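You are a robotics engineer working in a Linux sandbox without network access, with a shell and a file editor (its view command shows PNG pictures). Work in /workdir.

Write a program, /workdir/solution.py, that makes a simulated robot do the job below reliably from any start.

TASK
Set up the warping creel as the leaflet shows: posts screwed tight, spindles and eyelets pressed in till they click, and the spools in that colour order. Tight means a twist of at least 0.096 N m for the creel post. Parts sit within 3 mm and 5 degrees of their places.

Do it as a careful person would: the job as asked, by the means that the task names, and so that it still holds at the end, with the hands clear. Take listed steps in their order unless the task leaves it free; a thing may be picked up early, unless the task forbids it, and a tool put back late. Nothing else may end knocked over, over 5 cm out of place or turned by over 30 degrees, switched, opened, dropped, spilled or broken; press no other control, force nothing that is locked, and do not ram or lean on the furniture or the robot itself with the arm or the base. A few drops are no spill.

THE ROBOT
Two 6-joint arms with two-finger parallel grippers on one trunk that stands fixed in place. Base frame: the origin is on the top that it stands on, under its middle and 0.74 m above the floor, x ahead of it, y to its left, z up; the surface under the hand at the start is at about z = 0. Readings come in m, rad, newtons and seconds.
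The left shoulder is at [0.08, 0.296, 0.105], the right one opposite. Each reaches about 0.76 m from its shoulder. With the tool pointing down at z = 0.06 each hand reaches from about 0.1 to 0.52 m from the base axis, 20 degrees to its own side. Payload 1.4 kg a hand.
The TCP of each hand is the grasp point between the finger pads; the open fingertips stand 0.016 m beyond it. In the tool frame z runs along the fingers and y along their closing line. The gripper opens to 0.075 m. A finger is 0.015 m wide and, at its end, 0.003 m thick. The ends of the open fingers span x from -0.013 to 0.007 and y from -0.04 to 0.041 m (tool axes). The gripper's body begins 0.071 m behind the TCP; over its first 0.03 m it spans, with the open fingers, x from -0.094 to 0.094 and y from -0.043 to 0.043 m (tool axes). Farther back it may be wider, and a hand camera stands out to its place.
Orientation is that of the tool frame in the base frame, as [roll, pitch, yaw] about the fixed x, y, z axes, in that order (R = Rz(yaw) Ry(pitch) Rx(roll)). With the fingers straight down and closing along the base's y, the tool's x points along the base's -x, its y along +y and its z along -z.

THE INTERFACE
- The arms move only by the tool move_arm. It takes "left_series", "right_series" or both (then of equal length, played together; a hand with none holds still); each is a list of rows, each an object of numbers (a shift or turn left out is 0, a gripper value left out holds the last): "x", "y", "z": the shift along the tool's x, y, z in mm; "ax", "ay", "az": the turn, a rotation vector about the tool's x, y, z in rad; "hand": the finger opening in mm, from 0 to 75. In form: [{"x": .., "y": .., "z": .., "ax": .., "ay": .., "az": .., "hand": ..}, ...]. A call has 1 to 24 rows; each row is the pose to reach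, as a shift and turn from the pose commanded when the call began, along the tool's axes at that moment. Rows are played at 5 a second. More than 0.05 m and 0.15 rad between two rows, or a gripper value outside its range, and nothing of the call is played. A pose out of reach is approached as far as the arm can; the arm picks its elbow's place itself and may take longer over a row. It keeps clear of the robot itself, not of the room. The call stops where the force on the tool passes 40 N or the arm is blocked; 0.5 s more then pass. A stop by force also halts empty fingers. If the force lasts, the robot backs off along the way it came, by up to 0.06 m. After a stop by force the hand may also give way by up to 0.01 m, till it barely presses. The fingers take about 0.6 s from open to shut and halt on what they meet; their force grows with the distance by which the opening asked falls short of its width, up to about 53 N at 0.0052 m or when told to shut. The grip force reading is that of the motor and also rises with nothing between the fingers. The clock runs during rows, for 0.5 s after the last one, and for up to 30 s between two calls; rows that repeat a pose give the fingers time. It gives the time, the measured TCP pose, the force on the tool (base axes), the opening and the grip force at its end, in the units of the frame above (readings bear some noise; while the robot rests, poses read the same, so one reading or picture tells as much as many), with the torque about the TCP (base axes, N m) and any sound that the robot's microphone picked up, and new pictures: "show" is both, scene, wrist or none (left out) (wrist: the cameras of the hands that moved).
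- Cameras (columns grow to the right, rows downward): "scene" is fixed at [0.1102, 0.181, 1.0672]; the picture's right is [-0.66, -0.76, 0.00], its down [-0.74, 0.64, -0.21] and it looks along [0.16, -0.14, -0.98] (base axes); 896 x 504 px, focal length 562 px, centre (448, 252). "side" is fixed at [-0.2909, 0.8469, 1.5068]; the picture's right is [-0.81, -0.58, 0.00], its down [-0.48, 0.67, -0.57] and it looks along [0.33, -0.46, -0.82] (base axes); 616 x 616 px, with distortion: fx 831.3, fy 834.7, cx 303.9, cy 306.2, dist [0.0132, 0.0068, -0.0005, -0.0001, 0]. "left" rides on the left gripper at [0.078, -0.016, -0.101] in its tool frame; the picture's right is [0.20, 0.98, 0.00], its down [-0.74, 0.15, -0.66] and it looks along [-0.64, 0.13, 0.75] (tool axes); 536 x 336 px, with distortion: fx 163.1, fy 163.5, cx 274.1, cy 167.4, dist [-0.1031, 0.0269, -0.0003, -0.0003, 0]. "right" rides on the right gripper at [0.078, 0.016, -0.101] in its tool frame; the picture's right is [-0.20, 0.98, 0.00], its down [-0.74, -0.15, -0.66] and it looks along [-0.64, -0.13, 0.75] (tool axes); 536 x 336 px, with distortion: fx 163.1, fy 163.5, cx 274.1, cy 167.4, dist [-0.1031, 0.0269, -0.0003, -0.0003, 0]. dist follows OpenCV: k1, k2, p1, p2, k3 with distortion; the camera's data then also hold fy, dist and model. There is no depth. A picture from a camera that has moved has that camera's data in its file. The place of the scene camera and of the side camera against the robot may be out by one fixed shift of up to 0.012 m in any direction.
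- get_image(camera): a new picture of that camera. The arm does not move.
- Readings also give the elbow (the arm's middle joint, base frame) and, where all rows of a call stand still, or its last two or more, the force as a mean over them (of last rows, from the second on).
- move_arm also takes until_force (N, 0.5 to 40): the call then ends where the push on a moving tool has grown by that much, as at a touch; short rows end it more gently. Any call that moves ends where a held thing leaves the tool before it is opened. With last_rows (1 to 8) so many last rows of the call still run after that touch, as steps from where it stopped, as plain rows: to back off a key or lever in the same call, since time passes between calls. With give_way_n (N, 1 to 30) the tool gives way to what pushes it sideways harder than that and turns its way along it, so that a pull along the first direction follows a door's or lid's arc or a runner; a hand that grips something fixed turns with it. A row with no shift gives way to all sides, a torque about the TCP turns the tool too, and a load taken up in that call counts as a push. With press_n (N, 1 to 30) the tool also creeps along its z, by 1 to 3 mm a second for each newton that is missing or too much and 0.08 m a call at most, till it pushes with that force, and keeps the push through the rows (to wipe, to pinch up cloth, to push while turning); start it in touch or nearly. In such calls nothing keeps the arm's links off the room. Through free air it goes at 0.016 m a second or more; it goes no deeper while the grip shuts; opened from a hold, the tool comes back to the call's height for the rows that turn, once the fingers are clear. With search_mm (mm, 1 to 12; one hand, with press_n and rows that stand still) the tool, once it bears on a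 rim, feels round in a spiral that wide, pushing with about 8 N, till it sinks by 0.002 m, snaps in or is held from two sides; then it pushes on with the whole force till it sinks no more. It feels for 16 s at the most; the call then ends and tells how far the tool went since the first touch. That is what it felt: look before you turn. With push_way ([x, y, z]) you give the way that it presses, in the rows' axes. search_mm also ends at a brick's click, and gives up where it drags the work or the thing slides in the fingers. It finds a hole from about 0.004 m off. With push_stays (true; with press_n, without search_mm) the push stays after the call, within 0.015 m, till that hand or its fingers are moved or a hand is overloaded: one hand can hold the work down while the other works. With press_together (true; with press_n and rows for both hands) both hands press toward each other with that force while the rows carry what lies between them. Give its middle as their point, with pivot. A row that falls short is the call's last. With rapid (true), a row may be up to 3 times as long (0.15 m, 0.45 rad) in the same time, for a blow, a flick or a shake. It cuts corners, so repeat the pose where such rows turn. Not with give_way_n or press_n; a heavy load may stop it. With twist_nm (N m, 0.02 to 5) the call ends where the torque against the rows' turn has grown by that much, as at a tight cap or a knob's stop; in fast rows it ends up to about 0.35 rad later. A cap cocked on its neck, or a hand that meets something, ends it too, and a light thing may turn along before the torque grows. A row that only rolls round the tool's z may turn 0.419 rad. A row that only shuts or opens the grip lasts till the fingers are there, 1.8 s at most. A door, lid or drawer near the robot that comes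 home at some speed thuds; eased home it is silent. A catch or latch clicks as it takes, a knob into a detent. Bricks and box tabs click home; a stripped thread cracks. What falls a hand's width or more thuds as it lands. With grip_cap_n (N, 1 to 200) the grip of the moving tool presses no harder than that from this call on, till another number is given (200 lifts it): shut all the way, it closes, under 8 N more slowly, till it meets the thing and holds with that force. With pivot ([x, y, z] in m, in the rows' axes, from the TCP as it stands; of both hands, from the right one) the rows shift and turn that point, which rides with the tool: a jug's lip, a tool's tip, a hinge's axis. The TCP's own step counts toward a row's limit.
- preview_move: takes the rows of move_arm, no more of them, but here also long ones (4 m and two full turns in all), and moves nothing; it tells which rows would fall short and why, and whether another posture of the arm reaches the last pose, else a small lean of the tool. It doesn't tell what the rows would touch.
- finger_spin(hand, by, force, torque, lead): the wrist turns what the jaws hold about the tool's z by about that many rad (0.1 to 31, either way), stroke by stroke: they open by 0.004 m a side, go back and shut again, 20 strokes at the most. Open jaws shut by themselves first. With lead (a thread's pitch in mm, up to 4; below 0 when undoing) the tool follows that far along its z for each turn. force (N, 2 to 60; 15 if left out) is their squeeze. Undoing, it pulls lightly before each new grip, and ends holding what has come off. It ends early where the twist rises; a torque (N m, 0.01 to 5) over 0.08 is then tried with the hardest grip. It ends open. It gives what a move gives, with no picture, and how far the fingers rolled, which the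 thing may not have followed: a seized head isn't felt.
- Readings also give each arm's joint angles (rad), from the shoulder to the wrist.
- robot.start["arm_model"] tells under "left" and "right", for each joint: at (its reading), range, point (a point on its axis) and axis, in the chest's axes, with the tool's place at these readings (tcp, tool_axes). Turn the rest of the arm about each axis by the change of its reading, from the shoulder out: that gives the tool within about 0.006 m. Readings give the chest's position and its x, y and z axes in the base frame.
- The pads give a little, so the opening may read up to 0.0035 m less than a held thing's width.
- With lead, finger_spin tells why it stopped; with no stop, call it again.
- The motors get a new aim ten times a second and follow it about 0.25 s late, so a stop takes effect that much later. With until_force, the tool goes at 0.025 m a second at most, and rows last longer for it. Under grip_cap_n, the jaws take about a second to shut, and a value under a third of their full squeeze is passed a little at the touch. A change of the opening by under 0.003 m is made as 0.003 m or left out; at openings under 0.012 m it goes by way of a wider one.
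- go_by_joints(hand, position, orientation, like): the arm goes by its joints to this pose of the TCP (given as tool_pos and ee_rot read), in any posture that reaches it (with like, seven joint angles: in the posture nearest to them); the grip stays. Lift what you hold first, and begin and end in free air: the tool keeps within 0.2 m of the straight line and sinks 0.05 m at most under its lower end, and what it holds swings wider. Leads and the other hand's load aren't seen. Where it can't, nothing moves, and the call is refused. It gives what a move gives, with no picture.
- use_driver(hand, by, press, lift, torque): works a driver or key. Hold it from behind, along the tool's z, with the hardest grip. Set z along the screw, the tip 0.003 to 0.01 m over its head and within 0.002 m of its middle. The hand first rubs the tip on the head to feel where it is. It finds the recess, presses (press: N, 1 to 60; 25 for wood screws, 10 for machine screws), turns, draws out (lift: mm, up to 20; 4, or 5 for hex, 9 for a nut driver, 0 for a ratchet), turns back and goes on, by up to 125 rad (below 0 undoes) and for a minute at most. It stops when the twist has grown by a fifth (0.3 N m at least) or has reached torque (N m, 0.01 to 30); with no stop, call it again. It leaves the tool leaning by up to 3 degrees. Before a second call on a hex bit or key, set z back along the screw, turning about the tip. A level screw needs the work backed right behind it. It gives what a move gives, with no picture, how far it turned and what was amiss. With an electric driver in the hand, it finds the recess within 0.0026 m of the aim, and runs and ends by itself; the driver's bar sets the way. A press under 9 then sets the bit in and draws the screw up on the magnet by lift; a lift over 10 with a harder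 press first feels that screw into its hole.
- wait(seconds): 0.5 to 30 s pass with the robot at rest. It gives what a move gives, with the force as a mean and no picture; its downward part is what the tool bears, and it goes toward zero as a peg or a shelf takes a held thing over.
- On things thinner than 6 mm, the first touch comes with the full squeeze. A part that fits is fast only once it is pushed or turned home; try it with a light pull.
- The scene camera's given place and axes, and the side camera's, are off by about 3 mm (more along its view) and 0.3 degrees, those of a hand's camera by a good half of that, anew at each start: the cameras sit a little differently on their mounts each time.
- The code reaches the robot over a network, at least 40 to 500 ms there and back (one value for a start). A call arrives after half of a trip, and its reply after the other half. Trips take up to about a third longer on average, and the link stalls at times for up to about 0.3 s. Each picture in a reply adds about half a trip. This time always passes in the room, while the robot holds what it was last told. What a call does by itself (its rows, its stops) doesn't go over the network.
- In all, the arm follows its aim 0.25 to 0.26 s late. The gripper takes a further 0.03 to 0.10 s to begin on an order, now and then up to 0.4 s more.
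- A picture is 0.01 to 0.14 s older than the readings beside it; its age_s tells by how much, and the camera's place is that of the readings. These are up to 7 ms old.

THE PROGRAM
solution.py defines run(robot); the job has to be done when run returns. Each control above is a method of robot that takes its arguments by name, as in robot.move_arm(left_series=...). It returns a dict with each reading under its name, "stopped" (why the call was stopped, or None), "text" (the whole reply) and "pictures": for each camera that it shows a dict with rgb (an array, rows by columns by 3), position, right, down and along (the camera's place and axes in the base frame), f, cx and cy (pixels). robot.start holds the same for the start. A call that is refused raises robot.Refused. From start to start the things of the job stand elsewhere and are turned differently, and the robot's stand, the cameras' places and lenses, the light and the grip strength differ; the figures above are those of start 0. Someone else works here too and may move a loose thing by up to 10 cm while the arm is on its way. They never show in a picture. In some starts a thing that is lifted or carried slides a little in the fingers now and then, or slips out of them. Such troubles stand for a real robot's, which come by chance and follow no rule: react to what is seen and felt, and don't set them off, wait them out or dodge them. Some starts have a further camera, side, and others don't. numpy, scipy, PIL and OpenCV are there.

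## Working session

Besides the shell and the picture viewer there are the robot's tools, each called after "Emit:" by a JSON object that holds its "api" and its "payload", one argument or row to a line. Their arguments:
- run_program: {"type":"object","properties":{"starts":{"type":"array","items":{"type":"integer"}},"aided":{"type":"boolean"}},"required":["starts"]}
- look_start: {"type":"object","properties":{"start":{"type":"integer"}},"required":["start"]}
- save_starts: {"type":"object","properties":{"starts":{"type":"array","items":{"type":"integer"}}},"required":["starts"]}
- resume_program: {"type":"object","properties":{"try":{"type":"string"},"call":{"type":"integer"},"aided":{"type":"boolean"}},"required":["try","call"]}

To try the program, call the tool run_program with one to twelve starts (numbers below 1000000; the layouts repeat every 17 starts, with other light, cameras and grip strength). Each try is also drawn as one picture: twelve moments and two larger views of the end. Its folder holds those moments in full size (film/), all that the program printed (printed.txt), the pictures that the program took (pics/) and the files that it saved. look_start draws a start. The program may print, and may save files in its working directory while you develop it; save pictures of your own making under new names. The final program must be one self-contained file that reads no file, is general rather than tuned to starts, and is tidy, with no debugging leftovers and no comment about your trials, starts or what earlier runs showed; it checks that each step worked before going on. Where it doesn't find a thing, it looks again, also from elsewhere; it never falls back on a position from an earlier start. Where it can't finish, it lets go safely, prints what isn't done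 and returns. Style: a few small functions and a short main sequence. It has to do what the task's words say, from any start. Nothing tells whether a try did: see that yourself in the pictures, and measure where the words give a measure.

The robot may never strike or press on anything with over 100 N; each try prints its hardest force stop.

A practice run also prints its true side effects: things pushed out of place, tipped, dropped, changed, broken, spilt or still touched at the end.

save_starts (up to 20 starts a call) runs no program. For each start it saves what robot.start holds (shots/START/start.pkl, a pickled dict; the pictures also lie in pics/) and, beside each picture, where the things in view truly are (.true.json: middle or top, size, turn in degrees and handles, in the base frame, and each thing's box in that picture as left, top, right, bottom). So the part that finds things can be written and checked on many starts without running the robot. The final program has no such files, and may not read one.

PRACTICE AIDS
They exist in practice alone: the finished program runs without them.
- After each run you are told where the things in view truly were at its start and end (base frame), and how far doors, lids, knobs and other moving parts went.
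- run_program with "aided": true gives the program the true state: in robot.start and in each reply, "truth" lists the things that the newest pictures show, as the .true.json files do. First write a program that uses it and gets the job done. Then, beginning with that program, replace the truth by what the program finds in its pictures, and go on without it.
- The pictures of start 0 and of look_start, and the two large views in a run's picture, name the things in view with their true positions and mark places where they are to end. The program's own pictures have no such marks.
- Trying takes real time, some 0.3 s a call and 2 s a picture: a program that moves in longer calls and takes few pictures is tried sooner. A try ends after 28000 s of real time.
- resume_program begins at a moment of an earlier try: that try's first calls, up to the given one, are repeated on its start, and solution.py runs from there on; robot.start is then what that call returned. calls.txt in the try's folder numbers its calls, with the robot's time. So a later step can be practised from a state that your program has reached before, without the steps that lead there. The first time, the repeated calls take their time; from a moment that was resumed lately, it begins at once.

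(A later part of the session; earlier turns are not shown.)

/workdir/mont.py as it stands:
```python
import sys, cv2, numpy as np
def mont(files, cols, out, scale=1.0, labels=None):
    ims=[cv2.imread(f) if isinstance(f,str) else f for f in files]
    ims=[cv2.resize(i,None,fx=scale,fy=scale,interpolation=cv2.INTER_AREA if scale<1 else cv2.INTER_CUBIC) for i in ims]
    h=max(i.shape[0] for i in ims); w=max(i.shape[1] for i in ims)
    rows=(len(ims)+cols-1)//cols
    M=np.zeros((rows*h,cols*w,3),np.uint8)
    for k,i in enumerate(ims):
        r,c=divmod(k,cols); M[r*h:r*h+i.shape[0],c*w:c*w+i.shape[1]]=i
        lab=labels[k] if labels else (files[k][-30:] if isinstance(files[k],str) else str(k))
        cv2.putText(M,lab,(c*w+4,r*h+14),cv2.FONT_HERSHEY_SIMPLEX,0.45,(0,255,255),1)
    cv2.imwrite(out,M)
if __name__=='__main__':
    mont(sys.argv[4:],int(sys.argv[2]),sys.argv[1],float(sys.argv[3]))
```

```bash
cd /workdir; cat > tr.py <<'E'
import json,glob,sys
def truth(s):
    T=[]
    for f in sorted(glob.glob(f'shots/{s}/pics/*.true.json')):
        for t in json.load(open(f))['things']:
            if not any(t['name']==u['name'] and t.get('centre')==u.get('centre') for u in T): T.append(t)
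    return T
if __name__=='__main__':
  for s in sys.argv[1:]:
    print('start',s)
    for t in sorted(truth(s),key=lambda t:t['name']):
        print('  ',t['name'],t.get('centre'),t.get('size') if t['name'] not in('creel post','creel spindle','guide eyelet','warp spool','guide rail') else '',t.get('yaw'),t.get('tilt'),{k:v for k,v in t.items() if k not in('name','centre','size','yaw','tilt','box','foot_top_z')} or '')
E
python3 tr.py 1 4 5 6 7 8 9 10; python3 -c "
import cv2
i=cv2.imread('shots/2/pics/000_scene.png')[0:150,300:570]; cv2.imwrite('v/a.png',cv2.resize(i,None,fx=6,fy=6,interpolation=cv2.INTER_CUBIC))"
```

```text
start 1
   creel post [0.352, 0.44, 0.104]  -90.0 0 
   creel post [0.352, 0.51, 0.104]  -90.0 0 
   creel spindle [0.401, 0.505, 0.019]  -44.0 95 
   creel spindle [0.095, 0.441, 0.011]  98.0 96 
   creel spindle [0.308, 0.641, 0.016]  54.0 86 
   creel spindle [0.43, 0.35, 0.011]  -58.0 95 
   guide eyelet [0.215, -0.042, 0.018]  70.0 90 
   guide eyelet [0.182, -0.087, 0.025]  -90.0 0 
   guide eyelet [0.218, -0.082, 0.018]  -156.0 90 
   guide eyelet [0.177, -0.011, 0.02]  -34.0 76 
   guide rail [0.307, 0.576, 0.018]  0.0 0 
   towel [0.411, -0.362, 0.02] None None None {'corners': [[0.322, -0.363, 0.013], [0.381, -0.437, 0.03], [0.504, -0.449, 0.003], [0.411, -0.275, 0.024]], 'top_z': 0.063, 'own_corners': [[0.465, -0.448, 0.001], [0.46, -0.35, 0.001], [0.372, -0.295, 0.001], [0.344, -0.366, 0.001]], 'lies_open': 0.17}
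   warp spool [0.343, -0.179, 0.044]  102.0 0 
   warp spool [0.293, -0.036, 0.044]  129.0 0 
   warp spool [0.418, 0.044, 0.036]  -88.0 0 
   warp spool [0.267, -0.155, 0.044]  -90.0 0 
start 4
   creel post [0.352, 0.39, 0.104]  -90.0 0 
   creel post [0.352, 0.46, 0.104]  -90.0 0 
   creel spindle [0.267, 0.581, 0.017]  72.0 86 
   creel spindle [0.429, 0.456, 0.02]  -45.0 93 
   creel spindle [0.156, 0.407, 0.02]  34.0 97 
   creel spindle [0.262, 0.46, 0.067]  -90.0 0 
   guide eyelet [0.347, -0.224, 0.017]  105.0 90 
   guide eyelet [0.322, -0.217, 0.017]  -5.0 90 
   guide eyelet [0.247, -0.175, 0.018]  -114.0 90 
   guide eyelet [0.294, -0.151, 0.018]  174.0 90 
   guide rail [0.307, 0.526, 0.018]  0.0 0 
   towel [0.411, -0.412, 0.02] None None None {'corners': [[0.322, -0.413, 0.013], [0.381, -0.487, 0.03], [0.504, -0.499, 0.003], [0.411, -0.325, 0.024]], 'top_z': 0.063, 'own_corners': [[0.465, -0.498, 0.001], [0.46, -0.4, 0.001], [0.372, -0.345, 0.001], [0.344, -0.416, 0.001]], 'lies_open': 0.17}
   warp spool [0.365, -0.194, 0.044]  -86.0 0 
   warp spool [0.277, -0.078, 0.044]  -19.0 0 
   warp spool [0.378, -0.106, 0.044]  17.0 0 
   warp spool [0.269, -0.237, 0.044]  79.0 0 
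start 5
   creel base [0.337, 0.3, 0.017] [0.32, 0.12, 0.034] -90.0 0 
   creel post [0.402, 0.54, 0.104]  -90.0 0 
   creel post [0.402, 0.61, 0.104]  -90.0 0 
   creel spindle [0.185, 0.636, 0.017]  113.0 85 
   creel spindle [0.458, 0.589, 0.019]  -37.0 95 
   creel spindle [0.28, 0.732, 0.017]  123.0 86 
   creel spindle [0.234, 0.483, 0.011]  -59.0 95 
   guide eyelet [0.229, 0.11, 0.01]  -166.0 90 
   guide eyelet [0.272, 0.117, 0.01]  159.0 90 
   guide eyelet [0.289, 0.037, 0.018]  79.0 90 
   guide eyelet [0.328, -0.012, 0.018]  76.0 90 
   guide rail [0.357, 0.676, 0.018]  0.0 0 
   warp spool [0.389, -0.055, 0.044]  18.0 0 
   warp spool [0.454, 0.14, 0.036]  -70.0 0 
   warp spool [0.442, 0.043, 0.044]  124.0 0 
   warp spool [0.299, -0.077, 0.044]  76.0 0 
start 6
   creel base [0.337, 0.35, 0.017] [0.32, 0.12, 0.034] -90.0 0 
   creel post [0.402, 0.59, 0.104]  -90.0 0 
   creel post [0.402, 0.66, 0.104]  -90.0 0 
   creel spindle [0.209, 0.531, 0.011]  -105.0 95 
   creel spindle [0.466, 0.611, 0.019]  132.0 95 
   creel spindle [0.436, 0.54, 0.017]  -59.0 86 
   creel spindle [0.179, 0.662, 0.016]  150.0 86 
   guide eyelet [0.208, 0.147, 0.022]  148.0 90 
   guide eyelet [0.326, -0.043, 0.018]  -42.0 90 
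   guide eyelet [0.221, -0.031, 0.025]  -57.0 0 
   guide eyelet [0.254, 0.035, 0.018]  154.0 90 
   guide rail [0.357, 0.726, 0.018]  0.0 0 
   warp spool [0.401, 0.001, 0.044]  -87.0 0 
   warp spool [0.464, 0.229, 0.036]  173.0 0 
   warp spool [0.313, 0.113, 0.044]  -124.0 0 
   warp spool [0.324, 0.015, 0.044]  -70.0 0 
start 7
   creel post [0.352, 0.44, 0.104]  -90.0 0 
   creel post [0.352, 0.51, 0.104]  -90.0 0 
   creel spindle [0.4, 0.53, 0.019]  144.0 95 
   creel spindle [0.271, 0.375, 0.011]  -88.0 95 
   creel spindle [0.394, 0.445, 0.021]  128.0 98 
   creel spindle [0.328, 0.636, 0.016]  77.0 87 
   guide eyelet [0.22, -0.141, 0.018]  -42.0 90 
   guide eyelet [0.245, -0.05, 0.018]  8.0 90 
   guide eyelet [0.238, -0.208, 0.018]  105.0 92 
   guide eyelet [0.343, -0.2, 0.017]  74.0 74 
   guide rail [0.307, 0.576, 0.018]  0.0 0 
   towel [0.411, -0.362, 0.02] None None None {'corners': [[0.322, -0.363, 0.013], [0.381, -0.437, 0.03], [0.504, -0.449, 0.003], [0.411, -0.275, 0.024]], 'top_z': 0.063, 'own_corners': [[0.465, -0.448, 0.001], [0.46, -0.35, 0.001], [0.372, -0.295, 0.001], [0.344, -0.366, 0.001]], 'lies_open': 0.17}
   warp spool [0.373, -0.139, 0.044]  20.0 0 
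   warp spool [0.317, -0.061, 0.044]  -101.0 0 
   warp spool [0.395, -0.032, 0.044]  -116.0 0 
   warp spool [0.267, -0.155, 0.044]  -90.0 0 
start 8
   creel post [0.402, 0.29, 0.104]  -90.0 0 
   creel post [0.402, 0.36, 0.104]  -90.0 0 
   creel spindle [0.178, 0.269, 0.017]  -139.0 86 
   creel spindle [0.426, 0.489, 0.016]  63.0 87 
   creel spindle [0.329, 0.23, 0.011]  -81.0 95 
   creel spindle [0.312, 0.36, 0.067]  -90.0 0 
   guide eyelet [0.31, -0.362, 0.018]  147.0 93 
   guide eyelet [0.269, -0.223, 0.018]  -95.0 90 
   guide eyelet [0.289, -0.283, 0.017]  -13.0 90 
   guide eyelet [0.3, -0.168, 0.017]  -10.0 90 
   guide rail [0.357, 0.426, 0.018]  0.0 0 
   spool board [0.337, -0.26, 0.013] [0.22, 0.28, 0.026] -90.0 0 
   warp spool [0.42, -0.308, 0.044]  -177.0 0 
   warp spool [0.317, -0.215, 0.044]  -90.0 0 
   warp spool [0.412, -0.215, 0.044]  -90.0 0 
   warp spool [0.346, -0.291, 0.044]  156.0 0 
start 9
   creel post [0.402, 0.29, 0.104]  -90.0 0 
   creel post [0.402, 0.36, 0.104]  -90.0 0 
   creel spindle [0.396, 0.234, 0.016]  -105.0 88 
   creel spindle [0.226, 0.222, 0.018]  -62.0 103 
   creel spindle [0.322, 0.534, 0.011]  -123.0 95 
   creel spindle [0.309, 0.229, 0.011]  -98.0 95 
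   guide eyelet [0.385, -0.302, 0.018]  -31.0 90 
   guide eyelet [0.267, -0.18, 0.018]  86.0 90 
   guide eyelet [0.275, -0.278, 0.018]  122.0 90 
   guide eyelet [0.226, -0.325, 0.025]  -91.0 0 
   guide rail [0.357, 0.426, 0.018]  0.0 0 
   spindle board [0.357, 0.36, 0.014] [0.22, 0.33, 0.028] -90.0 0 
   warp spool [0.44, -0.236, 0.044]  49.0 0 
   warp spool [0.334, -0.202, 0.044]  -90.0 0 
   warp spool [0.454, -0.074, 0.036]  141.0 0 
   warp spool [0.317, -0.338, 0.044]  44.0 0 
start 10
   creel post [0.302, 0.54, 0.104]  -90.0 0 
   creel post [0.302, 0.61, 0.104]  -90.0 0 
   creel spindle [0.202, 0.827, 0.011]  -151.0 95 
   creel spindle [0.216, 0.725, 0.016]  32.0 102 
   creel spindle [0.119, 0.475, 0.015]  -33.0 101 
   creel spindle [0.365, 0.49, 0.017]  -49.0 86 
   guide eyelet [0.177, 0.089, 0.019]  -120.0 56 
   guide eyelet [0.168, 0.041, 0.017]  -31.0 90 
   guide eyelet [0.312, 0.003, 0.018]  -26.0 90 
   guide eyelet [0.144, -0.109, 0.02]  85.0 84 
   guide rail [0.257, 0.676, 0.018]  0.0 0 
   towel [0.361, -0.262, 0.02] None None None {'corners': [[0.272, -0.263, 0.013], [0.331, -0.337, 0.03], [0.454, -0.349, 0.003], [0.361, -0.175, 0.024]], 'top_z': 0.063, 'own_corners': [[0.415, -0.348, 0.001], [0.41, -0.25, 0.001], [0.322, -0.195, 0.001], [0.294, -0.266, 0.001]], 'lies_open': 0.17}
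   warp spool [0.287, -0.081, 0.044]  3.0 0 
   warp spool [0.217, 0.035, 0.044]  -90.0 0 
   warp spool [0.31, 0.064, 0.044]  31.0 0 
   warp spool [0.206, -0.054, 0.044]  -168.0 0 
```

View /workdir/v/a.png

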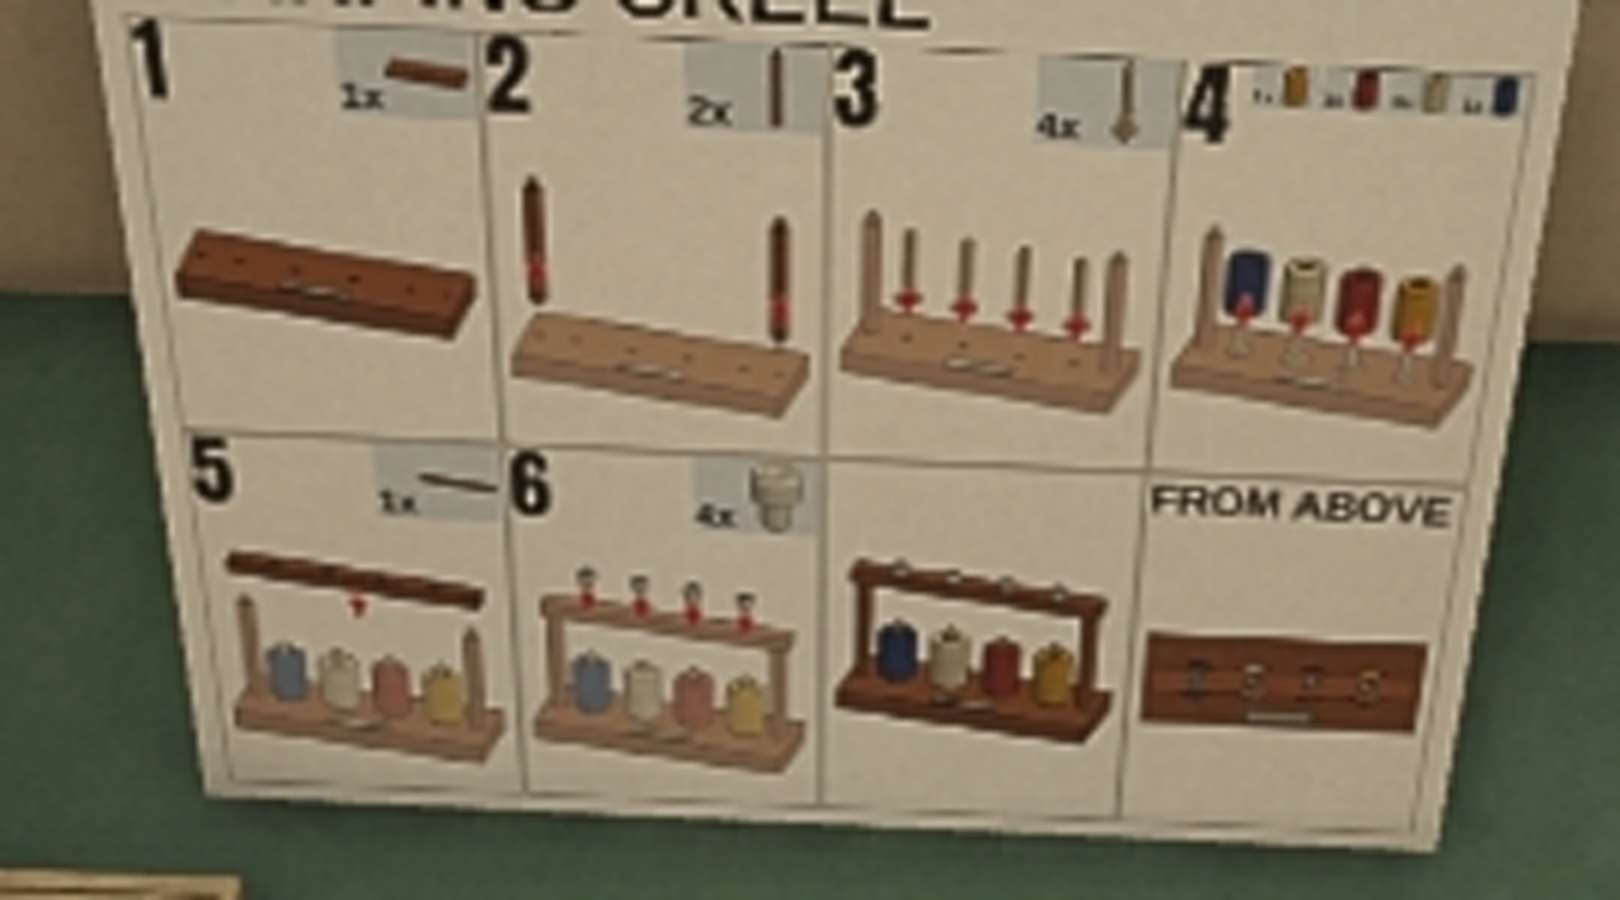

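```bash
cd /workdir; cat > kin.py <<'E'
import numpy as np, pickle
from scipy.spatial.transform import Rotation as Rot
def load(s): return pickle.load(open(f'/workdir/shots/{s}/start.pkl','rb'))
def rv(v): return Rot.from_rotvec(v).as_matrix()
class Kin:
    def __init__(s,start,side):
        m=start['arm_model'][side]; k=[0,1,3,4,5,6]
        s.at=np.array(m['at'])[k]; s.rng=np.array(m['range'])[k]
        c=np.array(start['chest position'])
        s.pt=np.array(m['point'])[k]+c; s.ax=np.array(m['axis'])[k]; s.ax/=np.linalg.norm(s.ax,axis=1)[:,None]
        s.tcp=np.array(m['tcp'])+c; s.R=Rot.from_matrix(np.array(m['tool_axes']).T).as_matrix()
    def fk(s,q,full=False):
        R=np.eye(3); t=np.zeros(3); P=[];A=[]
        for i in range(6):
            P.append(R@s.pt[i]+t); A.append(R@s.ax[i])
            Ri=rv(s.ax[i]*(q[i]-s.at[i])); t=t+R@(s.pt[i]-Ri@s.pt[i]); R=R@Ri
        if full: return R@s.tcp+t,R@s.R,np.array(P),np.array(A)
        return R@s.tcp+t,R@s.R
E
python3 - <<'E'
from kin import *
np.set_printoptions(precision=4,suppress=True,linewidth=150)
for st in (0,2,5):
  d=load(st)
  for side in('left','right'):
    k=Kin(d,side)
    print(st,side,np.array(d[side+'_tool_pos']),d[side+'_ee_rot'],k.at)
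    print(Rot.from_matrix(k.R).as_euler('xyz'))
    if st==0 or st==5:
        p,R,P,A=k.fk([0,0,np.pi/2,0,np.pi/2,0],True)
        print(p,R,P,A,sep='\n')
E
for s in 0 1 2 4 5 6 7 8 9 10 11 12 13 14 15 16; do python3 tr.py $s | grep -E "rail|start" | tr '\n' ' '; ls shots/$s/pics | grep -c side.png; done
```

```text
0 left [0.3866 0.2209 0.1323] [-3.14, -0.024, 3.138] [0.2077 0.4468 1.2525 1.4661 1.564  0.2035]
[-3.1397 -0.0247  3.1375]
[0.5654 0.3    0.385 ]
[[-0.0001 -0.0001  1.    ]
 [ 0.0001  1.      0.0001]
 [-1.      0.0001 -0.0001]]
[[0.0601 0.3    0.0641]
 [0.0801 0.3    0.105 ]
 [0.0801 0.2999 0.369 ]
 [0.3251 0.3    0.429 ]
 [0.3991 0.3    0.4685]
 [0.4345 0.3    0.429 ]]
[[ 0.      0.     -1.    ]
 [-0.0001  1.      0.    ]
 [-0.0001  1.      0.    ]
 [-0.0001  1.     -0.    ]
 [ 0.0001 -0.      1.    ]
 [-1.     -0.0001  0.0001]]
0 right [ 0.3962 -0.2962  0.1256] [3.136, -0.031, 3.136] [0.0072 0.4566 1.2654 1.4512 1.565  0.0126]
[ 3.1363 -0.0317  3.1361]
[ 0.5654 -0.3     0.3851]
[[-0.      0.0001  1.    ]
 [ 0.      1.     -0.0001]
 [-1.      0.     -0.    ]]
[[ 0.0601 -0.3     0.0641]
 [ 0.0801 -0.2999  0.105 ]
 [ 0.0801 -0.3     0.369 ]
 [ 0.3251 -0.3     0.429 ]
 [ 0.399  -0.3     0.4686]
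 [ 0.4343 -0.3001  0.4291]]
[[ 0.      0.      1.    ]
 [ 0.0001  1.      0.    ]
 [ 0.0001  1.     -0.    ]
 [ 0.0001  1.     -0.    ]
 [-0.     -0.     -1.    ]
 [ 1.     -0.0001  0.    ]]
2 left [0.2298 0.5043 0.1138] [3.131, 0.0, -3.138] [-0.7585  0.085   1.7813  1.2685  1.5787 -0.7547]
[ 3.1312 -0.0005 -3.1377]
2 right [ 0.3969 -0.2958  0.1192] [3.135, -0.031, 3.14] [0.0077 0.459  1.2868 1.4273 1.5635 0.0094]
[ 3.1346 -0.0316  3.1398]
5 left [0.3982 0.2952 0.113 ] [-3.135, -0.01, -3.14] [0.0091 0.4409 1.3346 1.3767 1.5629 0.011 ]
[-3.1338 -0.0107 -3.1397]
[0.5653 0.3001 0.3853]
[[ 0.      0.0001  1.    ]
 [-0.      1.     -0.0001]
 [-1.     -0.      0.    ]]
[[0.06   0.3001 0.0643]
 [0.08   0.3001 0.1052]
 [0.0799 0.3001 0.3692]
 [0.325  0.3001 0.4292]
 [0.399  0.3001 0.4687]
 [0.4343 0.3001 0.4293]]
[[ 0.      0.     -1.    ]
 [ 0.      1.      0.    ]
 [ 0.      1.     -0.    ]
 [ 0.      1.      0.    ]
 [-0.     -0.      1.    ]
 [-1.      0.0001 -0.    ]]
5 right [ 0.3974 -0.2955  0.119 ] [3.131, -0.03, -3.141] [0.0078 0.4582 1.2896 1.4231 1.5609 0.0082]
[ 3.1319 -0.0294  3.1412]
[ 0.5653 -0.3     0.3852]
[[-0.      0.0001  1.    ]
 [-0.      1.     -0.0001]
 [-1.     -0.     -0.    ]]
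[[ 0.06   -0.2999  0.0643]
 [ 0.08   -0.2999  0.1052]
 [ 0.0799 -0.2999  0.3692]
 [ 0.325  -0.2998  0.4293]
 [ 0.3991 -0.2999  0.4688]
 [ 0.4343 -0.2999  0.4293]]
[[ 0.      0.      1.    ]
 [ 0.0001  1.      0.    ]
 [ 0.0001  1.      0.    ]
 [ 0.0001  1.     -0.    ]
 [ 0.     -0.     -1.    ]
 [ 1.     -0.0001 -0.    ]]
start 0    guide rail [0.357, 0.426, 0.018]  0.0 0  1
start 1    guide rail [0.307, 0.576, 0.018]  0.0 0  1
start 2    guide rail [0.357, 0.526, 0.018]  0.0 0  1
start 4    guide rail [0.307, 0.526, 0.018]  0.0 0  1
start 5    guide rail [0.357, 0.676, 0.018]  0.0 0  1
start 6    guide rail [0.357, 0.726, 0.018]  0.0 0  1
start 7    guide rail [0.307, 0.576, 0.018]  0.0 0  1
start 8    guide rail [0.357, 0.426, 0.018]  0.0 0  1
start 9    guide rail [0.357, 0.426, 0.018]  0.0 0  1
start 10    guide rail [0.257, 0.676, 0.018]  0.0 0  1
start 11    guide rail [0.357, 0.526, 0.018]  0.0 0  1
start 12    guide rail [0.307, 0.726, 0.018]  0.0 0  1
start 13    guide rail [0.307, 0.526, 0.018]  0.0 0  1
start 14    guide rail [0.307, 0.676, 0.018]  0.0 0  1
start 15    guide rail [0.307, 0.726, 0.018]  0.0 0  1
start 16    guide rail [0.359, 0.566, 0.018]  -174.0 0  1
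```

```bash
cd /workdir; cat > solution.py <<'E'
import numpy as np, pickle, sys, os
from scipy.spatial.transform import Rotation as Rot
LOG=[]
def log(tag,r,extra=None):
    LOG.append((tag,r,extra))
    print(tag, r['text'][:1500] if len(LOG)<4 else {k:r[k] for k in ('t','left_tool_pos','left_ee_rot','left_wrist_force','stopped')})
def pose(r,s): return np.array(r[s+'_tool_pos']),Rot.from_euler('xyz',r[s+'_ee_rot']).as_matrix()
def toolR(yaw,tilt=0):
    return (Rot.from_euler('z',yaw,degrees=True)*Rot.from_euler('y',-tilt,degrees=True)).as_matrix()@np.diag([-1.,1,-1])
def run(robot):
    print(os.getcwd(), sys.path, os.path.exists('/workdir/kin.py'), [m for m in dir(robot) if not m.startswith('_')])
    r=robot.start; log('start',r)
    cmd=list(pose(r,'left'))
    def go(p,R,show='wrist',hand=None):
        p0,R0=cmd
        d=R0.T@(np.array(p)-p0); w=Rot.from_matrix(R0.T@R).as_rotvec()
        n=int(max(1,np.ceil(np.linalg.norm(d)/0.035),np.ceil(np.linalg.norm(w)/0.13)))
        rows=[dict(zip(('x','y','z','ax','ay','az'),map(float,np.r_[d*1000,w]*(i+1)/n))) for i in range(n)]
        rows+= [rows[-1]]
        if hand is not None:
            for q in rows: q['hand']=hand
        r=robot.move_arm(left_series=rows,show=show)
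        cmd[:]=[np.array(p),R]
        log('go',r,(np.array(p),R))
        pm,Rm=pose(r,'left')
        print('   err mm',np.round((pm-p)*1000,1),'deg',np.round(np.degrees(Rot.from_matrix(Rm@R.T).as_rotvec()),2))
        return r
    try:
        p,R=cmd
        go(p+[0,0,0.13],R)
        go([0.25,0.45,0.26],toolR(0))
        go([0.30,0.15,0.20],toolR(0),'both')
        go([0.36,0.15,0.14],toolR(0))
        go([0.36,0.15,0.10],toolR(0))
        go([0.36,0.15,0.14],toolR(40))
        go([0.36,0.15,0.14],toolR(-40))
        go([0.36,0.15,0.14],toolR(-90))
        go([0.36,0.10,0.14],toolR(-90,-30))
        go([0.36,0.10,0.14],toolR(0,20))
        go([0.36,0.15,0.14],toolR(0))
        for k in range(5):
            go([0.36+0.001*(k+1),0.15,0.14],toolR(0),'none')
        for k in range(5):
            go([0.365,0.15+0.001*(k+1),0.14],toolR(0),'none')
        for k in range(5):
            go([0.365,0.155,0.14+0.001*(k+1)],toolR(0),'none')
        go([0.30,-0.08,0.16],toolR(-45))
        go([0.29,-0.08,0.08],toolR(-45))
        go([0.30,0.0,0.16],toolR(-45),'none')
        go([0.24,0.33,0.12],toolR(0))
        go([0.23,0.34,0.07],toolR(0))
        go([0.30,0.40,0.12],toolR(0,20),'both')
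    finally:
        pickle.dump(LOG,open('log.pkl','wb'))
E
```

```text
(no output)
```

Emit:
{"api": "run_program", "payload": {
  "starts": [2],
  "aided": true
}}

```text
start 2: the program ran to its end; ended at 46 s after 32 calls; force stops 1, the hardest at 46 N; side effects: none; picture: runs/002_start2/film.png
truly, at the start (base frame, m): warp spool middle [0.429, -0.241, 0.044], turned 36.0 degrees; warp spool middle [0.456, -0.009, 0.036], turned 11.0 degrees; warp spool middle [0.412, -0.115, 0.044], turned -90.0 degrees; warp spool middle [0.342, -0.16, 0.044], turned -71.0 degrees; guide rail middle [0.357, 0.526, 0.018], turned 0.0 degrees; creel spindle middle [0.286, 0.63, 0.011], turned -119.0 degrees; creel spindle middle [0.199, 0.349, 0.018], turned -142.0 degrees; creel spindle middle [0.377, 0.592, 0.016], turned 22.0 degrees; creel spindle middle [0.435, 0.595, 0.011], turned 71.0 degrees; creel post middle [0.402, 0.39, 0.104], turned -90.0 degrees; creel post middle [0.402, 0.46, 0.104], turned -90.0 degrees; guide eyelet middle [0.209, -0.035, 0.01], turned -1.0 degrees; guide eyelet middle [0.293, -0.1, 0.018], turned -21.0 degrees; guide eyelet middle [0.232, -0.183, 0.025], turned -90.0 degrees; guide eyelet middle [0.265, -0.249, 0.018], turned 73.0 degrees; spindle board middle [0.357, 0.46, 0.014], turned -90.0 degrees
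truly, at the end (base frame, m): warp spool middle [0.429, -0.241, 0.044], turned 36.0 degrees; warp spool middle [0.456, -0.009, 0.036], turned 11.0 degrees; warp spool middle [0.412, -0.115, 0.044], turned -90.0 degrees; warp spool middle [0.342, -0.16, 0.044], turned -71.0 degrees; guide rail middle [0.357, 0.527, 0.018], turned 0.0 degrees; creel spindle middle [0.286, 0.63, 0.011], turned -119.0 degrees; creel spindle middle [0.198, 0.349, 0.018], turned -143.0 degrees; creel spindle middle [0.377, 0.593, 0.016], turned 19.0 degrees; creel spindle middle [0.435, 0.595, 0.011], turned 71.0 degrees; creel post middle [0.401, 0.391, 0.104], turned -90.0 degrees; creel post middle [0.402, 0.46, 0.104], turned -90.0 degrees; guide eyelet middle [0.209, -0.035, 0.01], turned -1.0 degrees; guide eyelet middle [0.293, -0.1, 0.018], turned -21.0 degrees; guide eyelet middle [0.232, -0.183, 0.025], turned -90.0 degrees; guide eyelet middle [0.265, -0.249, 0.018], turned 73.0 degrees; spindle board middle [0.357, 0.461, 0.014], turned -90.0 degrees
4], 'stopped': None}
   err mm [-15.4  47.3 -80.7] deg [ 1.18 -0.8   0.27]
go {'t': 31.9, 'left_tool_pos': [0.3492, 0.2025, 0.0597], 'left_ee_rot': [3.121, 0.012, -3.135], 'left_wrist_force': [-3.4, -0.7, -0.5], 'stopped': None}
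   err mm [-15.8  47.5 -81.3] deg [ 1.18 -0.68  0.38]
go {'t': 32.9, 'left_tool_pos': [0.3491, 0.2026, 0.0597], 'left_ee_rot': [3.121, 0.012, -3.135], 'left_wrist_force': [-4.4, -0.8, -1.8], 'stopped': None}
   err mm [-15.9  47.6 -82.3] deg [ 1.18 -0.68  0.38]
go {'t': 33.9, 'left_tool_pos': [0.3487, 0.2028, 0.0602], 'left_ee_rot': [3.121, 0.009, -3.135], 'left_wrist_force': [-3.2, -0.3, -0.7], 'stopped': None}
   err mm [-16.3  47.8 -82.8] deg [ 1.18 -0.51  0.38]
go {'t': 34.8, 'left_tool_pos': [0.3488, 0.2028, 0.0602], 'left_ee_rot': [3.121, 0.01, -3.135], 'left_wrist_force': [-3.4, 0.8, -1.3], 'stopped': None}
   err mm [-16.2  47.8 -83.8] deg [ 1.18 -0.57  0.38]
go {'t': 35.8, 'left_tool_pos': [0.3482, 0.203, 0.0613], 'left_ee_rot': [3.119, 0.007, -3.135], 'left_wrist_force': [-3.6, 0.5, -2.0], 'stopped': None}
   err mm [-16.8  48.  -83.7] deg [ 1.3  -0.4   0.38]
go {'t': 38.0, 'left_tool_pos': [0.2861, -0.0323, 0.0769], 'left_ee_rot': [3.131, 0.0, 2.365], 'left_wrist_force': [-6.0, 8.0, -3.2], 'stopped': None}
   err mm [-13.9  47.7 -83.1] deg [ 0.43 -0.43  0.5 ]
go {'t': 39.4, 'left_tool_pos': [0.2853, -0.0339, 0.05], 'left_ee_rot': [3.11, 0.075, 2.355], 'left_wrist_force': [1.8, -3.5, 23.4], 'stopped': None}
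   err mm [ -4.7  46.1 -30. ] deg [-1.76 -4.32 -0.  ]
go {'t': 41.0, 'left_tool_pos': [0.2849, 0.045, 0.0715], 'left_ee_rot': [3.14, -0.012, 2.363], 'left_wrist_force': [2.6, -3.2, -0.1], 'stopped': None}
   err mm [-15.1  45.  -88.5] deg [0.55 0.42 0.39]
go {'t': 43.7, 'left_tool_pos': [0.2306, 0.3728, 0.0469], 'left_ee_rot': [3.138, 0.026, -3.142], 'left_wrist_force': [1.9, -4.2, 4.6], 'stopped': None}
   err mm [ -9.4  42.8 -73.1] deg [ 0.21 -1.49 -0.02]
go {'t': 44.9, 'left_tool_pos': [0.225, 0.3706, 0.0476], 'left_ee_rot': [-3.123, 0.033, -3.121], 'left_wrist_force': [-1.9, -1.9, 5.5], 'stopped': 'stopped in row 3 (left hand): the force on the tool passed its limit at 46 N (the readings are from after the stop); the commanded pose is now the measured one'}
   err mm [ -5.   30.6 -22.4] deg [-1.05 -1.9   1.16]
go {'t': 46.3, 'left_tool_pos': [0.2921, 0.4334, 0.093], 'left_ee_rot': [-3.133, 0.375, -3.121], 'left_wrist_force': [-1.8, -1.6, -2.4], 'stopped': None}
   err mm [ -7.9  33.4 -27. ] deg [-0.45 -1.49  1.01]
```

```bash
cd /workdir; ls runs/002_start2 runs/002_start2/pics | head -70; head -c 9000 runs/002_start2/printed.txt | cut -c1-330 | head -90
```

```text
runs/002_start2:
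calls.txt
film
film.png
log.pkl
pics
printed.txt
solution.py

runs/002_start2/pics:
000_left.json
000_left.png
000_right.json
000_right.png
000_scene.json
000_scene.png
000_side.json
000_side.png
001_left.json
001_left.png
002_left.json
002_left.png
003_left.json
003_left.png
003_scene.json
003_scene.png
004_left.json
004_left.png
005_left.json
005_left.png
006_left.json
006_left.png
007_left.json
007_left.png
009_left.json
009_left.png
010_left.json
010_left.png
011_left.json
011_left.png
013_left.json
013_left.png
031_left.json
031_left.png
033_left.json
033_left.png
035_left.json
035_left.png
037_left.json
037_left.png
038_left.json
038_left.png
038_scene.json
038_scene.png
start t: 0.0
left_tool_pos: [0.2298, 0.5043, 0.1138]
left_ee_rot: [3.131, 0.0, -3.138]
left_wrist_force: [0.5, 1.2, -0.2]
left_wrist_torque: [-0.03, -0.01, 0.0]
left_opening: 0.075
left_grasp_force: 0.1
left_joint angles: [-0.759, 0.086, 0.0, 1.782, 1.269, 1.58, -0.754]
left_elbow: [0.0909, 0.329, 0.3681]
right_tool_pos: [0.3969, -0.2958, 0.1192]
right_ee_rot: [3.135, -0.031, 3.14]
right_wrist_force: [0.1, 0.3, -0.4]
right_wrist_torque: [-0.02, -0.01, -0.02]
right_opening: 0.075
right_grasp_force: 0.2
right_joint angles: [0.007, 0.459, 0.0, 1.286, 1.428, 1.564, 0.009]
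right_elbow: [0.1969, -0.299, 0.342]
chest position: [0.0, -0.0, 0.1049]
chest axes: [[1.0, 0.0, 0.0], [0.0, 1.0, 0.0], [0.0, 0.0, 1.0]]
go t: 1.2
left_tool_pos: [0.2299, 0.5032, 0.1791]
left_ee_rot: [3.13, 0.002, -3.136]
left_wrist_force: [-2.3, -3.9, -3.3]
left_wrist_torque: [0.02, -0.06, 0.01]
left_opening: 0.075
left_grasp_force: 0.0
left_joint angles: [-0.756, 0.099, 0.0, 1.504, 1.527, 1.58, -0.75]
left_elbow: [0.094, 0.332, 0.368]
left hand out of reach, approached as far as the arm can: row 3 (row 3: joint 4 at its end (1 is at the shoulder); short by 0.03 m and 0.0 rad)
right_tool_pos: [0.397, -0.2955, 0.1192]
right_ee_rot: [3.135, -0.031, 3.14]
right_wrist_force: [0.3, -0.4, 0.4]
right_wrist_torque: [-0.01, 0.01, 0.0]
right_opening: 0.075
right_grasp_force: 0.0
right_joint angles: [0.009, 0.459, 0.0, 1.286, 1.428, 1.564, 0.009]
right_elbow: [0.1969, -0.299, 0.342]
left joints allow a turn about the tool's z of: [1.222, -2.967]
chest position: [0.0, -0.0, 0.1049]
chest axes: [[1.0, 0.0, 0.0], [0.0, 1.0, 0.0], [0.0, 0.0, 1.0]]
   err mm [  0.1  -1.1 -64.7] deg [ 0.06 -0.11  0.11]
go t: 2.0
left_tool_pos: [0.2337, 0.4978, 0.1792]
left_ee_rot: [3.131, 0.0, -3.136]
left_wrist_force: [0.4, 1.7, 0.5]
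left_wrist_torque: [0.02, -0.01, -0.05]
left_opening: 0.075
left_grasp_force: 0.1
left_joint angles: [-0.733, 0.099, 0.0, 1.506, 1.531, 1.578, -0.73]
left_elbow: [0.094, 0.3309, 0.368]
left hand out of reach, approached as far as the arm can: row 1 (row 1: joint 4 at its end (1 is at the shoulder); short by 0.02 m and 0.0 rad)
right_tool_pos: [0.397, -0.2955, 0.1192]
right_ee_rot: [3.135, -0.031, 3.14]
right_wrist_force: [-0.3, 0.3, 0.0]
right_wrist_torque: [-0.05, -0.01, 0.0]
right_opening: 0.075
right_grasp_force: 0.1
right_joint angles: [0.009, 0.459, 0.0, 1.286, 1.428, 1.564, 0.009]
right_elbow: [0.1969, -0.299, 0.342]
left joints allow a turn about the tool's z of: [1.222, -2.967]
chest position: [0.0, -0.0, 0.1049]
chest axes: [[1.0, 0.0, 0.0], [0.0, 1.0, 0.0], [0.0, 0.0, 1.0]]
   err mm [-16.3  47.8 -80.8] deg [0.61 0.   0.32]
go {'t': 4.6, 'left_tool_pos': [0.2813, 0.1974, 0.1168], 'left_ee_rot': [3.135, -0.007, -3.142], 'left_wrist_force': [-3.1, 1.6, -1.5], 'stopped': None}
   err mm [-18.7  47.4 -83.2] deg [ 0.38  0.4  -0.02]
go {'t': 6.0, 'left_tool_pos': [0.3409, 0.1955, 0.0582], 'left_ee_rot': [3.135, -0.002, -3.14], 'left_wrist_force': [-3.5, 0.0, 0.1], 'stopped': None}
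   err mm [-19.1  45.5 -81.8] deg [0.38 0.11 0.09]
go {'t': 7.2, 'left_tool_pos': [0.3457, 0.1944, 0.0489], 'left_ee_rot': [-3.141, 0.028, -3.138], 'left_wrist_force': [3.7, -3.9, 20.1], 'stopped': None}
   err mm [-14.3  44.4 -51.1] deg [-0.03 -1.6   0.21]
go {'t': 9.3, 'left_tool_pos': [0.3475, 0.1962, 0.0552], 'left_ee_rot': [3.13, 0.018, -2.454], 'left_wrist_force': [3.8, -1.1, 0.9], 'stopped': None}
   err mm [-12.5  46.2 -84.8] deg [ 1.17 -0.37 -0.6 ]
go {'t': 12.2, 'left_tool_pos': [0.3462, 0.1985, 0.0595], 'left_ee_rot': [3.124, -0.003, 2.458], 'left_wrist_force': [-1.7, 0.9, -0.9], 'stopped': None}
   err mm [-13.8  48.5 -80.5] deg [ 0.89 -0.51  0.83]
go {'t': 14.4, 'left_tool_pos': [0.3459, 0.1978, 0.0559], 'left_ee_rot': [-3.14, -0.018, 1.582], 'left_wrist_force': [4.5, -2.0, 0.9], 'stopped': None}
   err mm [-14.1  47.8 -84.1] deg [1.03 0.1  0.64]
go {'t': 16.2, 'left_tool_pos': [0.3443, 0.1495, 0.0587], 'left_ee_rot': [3.138, -0.527, 1.578], 'left_wrist_force': [-7.5, 6.9, -0.6], 'stopped': None}
   err mm [-15.7  49.5 -81.3] deg [ 0.2  -0.18  0.31]
go {'t': 19.8, 'left_tool_pos': [0.3448, 0.1454, 0.0559], 'left_ee_rot': [3.121, 0.342, 3.129], 'left_wrist_force': [2.8, -2.7, 0.0], 'stopped': None}
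   err mm [-15.2  45.4 -84.1] deg [ 1.11  0.4  -0.32]
go {'t': 21.2, 'left_tool_pos': [0.3432, 0.1986, 0.0595], 'left_ee_rot': [3.121, 0.012, -3.136], 'left_wrist_force': [-5.3, 0.5, -1.2], 'stopped': None}
   err mm [-16.8  48.6 -80.5] deg [ 1.18 -0.68  0.33]
go {'t': 22.2, 'left_tool_pos': [0.3443, 0.1984, 0.0588], 'left_ee_rot': [3.121, 0.012, -3.136], 'left_wrist_force': [-4.3, 0.0, -1.6], 'stopped': None}
   err mm [-16.7  48.4 -81.2] deg [ 1.18 -0.68  0.33]
go {'t': 23.2, 'left_tool_pos': [0.3458, 0.198, 0.0593], 'left_ee_rot': [3.122, 0.014, -3.136], 'left_wrist_force': [-4.8, 0.8, -1.4], 'stopped': None}
   err mm [-16.2  48.  -80.7] deg [ 1.12 -0.8   0.33]
go {'t': 24.2, 'left_tool_pos': [0.3471, 0.198, 0.0589], 'left_ee_rot': [3.121, 0.014, -3.136], 'left_wrist_force': [-4.9, 1.5, -1.4], 'stopped': None}
   err mm [-15.9  48.  -81.1] deg [ 1.18 -0.8   0.33]
go {'t': 25.2, 'left_tool_pos': [0.3476, 0.1982, 0.0593], 'left_ee_rot': [3.122, 0.014, -3.136], 'left_wrist_force': [-8.1, 1.2, -1.1], 'stopped': None}
   err mm [-16.4  48.2 -80.7] deg [ 1.12 -0.8   0.33]
```

```bash
cd /workdir/runs/002_start2/pics; python3 ../../../mont.py ../../../v/a.png 3 1.1 001_left.png 003_left.png 004_left.png 007_left.png 009_left.png 010_left.png 011_left.png 031_left.png 033_left.png 035_left.png 037_left.png 038_left.png; cd ..; head -3 printed.txt | cut -c330-; cat calls.txt | head -5 | cut -c1-300; cat ../../runs/002_start2/printed.txt | grep -A12 "'t': 21.2" | head -0; python3 - <<'E'
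import pickle
L=pickle.load(open('log.pkl','rb'))
r=L[3][1]
print(r.keys()); print(r['truth'] if 'truth' in r else None)
E
```

```text
1 1.2 s move_arm
2 2.0 s move_arm
3 4.6 s move_arm
4 6.0 s move_arm
5 7.2 s move_arm
dict_keys(['stopped', 'text', 't', 'left_tool_pos', 'left_ee_rot', 'left_wrist_force', 'left_wrist_torque', 'left_opening', 'left_grasp_force', 'left_joint angles', 'left_elbow', 'right_tool_pos', 'right_ee_rot', 'right_wrist_force', 'right_wrist_torque', 'right_opening', 'right_grasp_force', 'right_joint angles', 'right_elbow', "left joints allow a turn about the tool's z of", 'chest position', 'chest axes', 'truth', 'pictures'])
[{'name': 'warp spool', 'centre': [0.429, -0.241, 0.044], 'size': [0.046, 0.046, 0.072], 'yaw': 36.0, 'tilt': 0, 'foot_top_z': [0.008, 0.08]}, {'name': 'warp spool', 'centre': [0.456, -0.009, 0.036], 'size': [0.046, 0.046, 0.072], 'yaw': 11.0, 'tilt': 0, 'foot_top_z': [0.0, 0.072]}, {'name': 'warp spool', 'centre': [0.412, -0.115, 0.044], 'size': [0.046, 0.046, 0.072], 'yaw': -90.0, 'tilt': 0, 'foot_top_z': [0.008, 0.08]}, {'name': 'warp spool', 'centre': [0.342, -0.16, 0.044], 'size': [0.046, 0.046, 0.072], 'yaw': -71.0, 'tilt': 0, 'foot_top_z': [0.008, 0.08]}, {'name': 'guide rail', 'centre': [0.357, 0.526, 0.018], 'size': [0.312, 0.03, 0.02], 'yaw': 0.0, 'tilt': 0, 'foot_top_z': [0.008, 0.028]}, {'name': 'creel spindle', 'centre': [0.286, 0.63, 0.011], 'size': [0.028, 0.028, 0.11], 'yaw': -119.0, 'tilt': 95, 'foot_top_z': [-0.011, 0.032]}, {'name': 'creel spindle', 'centre': [0.199, 0.349, 0.018], 'size': [0.028, 0.028, 0.11], 'yaw': -142.0, 'tilt': 84, 'foot_top_z': [-0.005, 0.04]}, {'name': 'creel spindle', 'centre': [0.377, 0.592, 0.016], 'size': [0.028, 0.028, 0.11], 'yaw': 22.0, 'tilt': 86, 'foot_top_z': [-0.004, 0.036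]}, {'name': 'creel spindle', 'centre': [0.435, 0.595, 0.011], 'size': [0.028, 0.028, 0.11], 'yaw': 71.0, 'tilt': 95, 'foot_top_z': [-0.01, 0.032]}, {'name': 'creel post', 'centre': [0.402, 0.39, 0.104], 'size': [0.02, 0.02, 0.172], 'yaw': -90.0, 'tilt': 0, 'foot_top_z': [0.018, 0.19]}, {'name': 'creel post', 'centre': [0.402, 0.46, 0.104], 'size': [0.02, 0.02, 0.172], 'yaw': -90.0, 'tilt': 0, 'foot_top_z': [0.018, 0.19]}, {'name': 'guide eyelet', 'centre': [0.209, -0.035, 0.01], 'size': [0.019, 0.019, 0.026], 'yaw': -1.0, 'tilt': 90, 'foot_top_z': [0.0, 0.019]}, {'name': 'guide eyelet', 'centre': [0.293, -0.1, 0.018], 'size': [0.019, 0.019, 0.026], 'yaw': -21.0, 'tilt': 90, 'foot_top_z': [0.008, 0.027]}, {'name': 'guide eyelet', 'centre': [0.232, -0.183, 0.025], 'size': [0.019, 0.019, 0.026], 'yaw': -90.0, 'tilt': 0, 'foot_top_z': [0.012, 0.038]}, {'name': 'guide eyelet', 'centre': [0.265, -0.249, 0.018], 'size': [0.019, 0.019, 0.026], 'yaw': 73.0, 'tilt': 90, 'foot_top_z': [0.008, 0.027]}, {'name': 'creel base', 'centre': [0.337, 0.15, 0.017], 'size': [0.32, 0.12, 0.034], 'yaw': -90.0, 'tilt': 0, 'foot_top_z': [0.0, 0.034]}]
```

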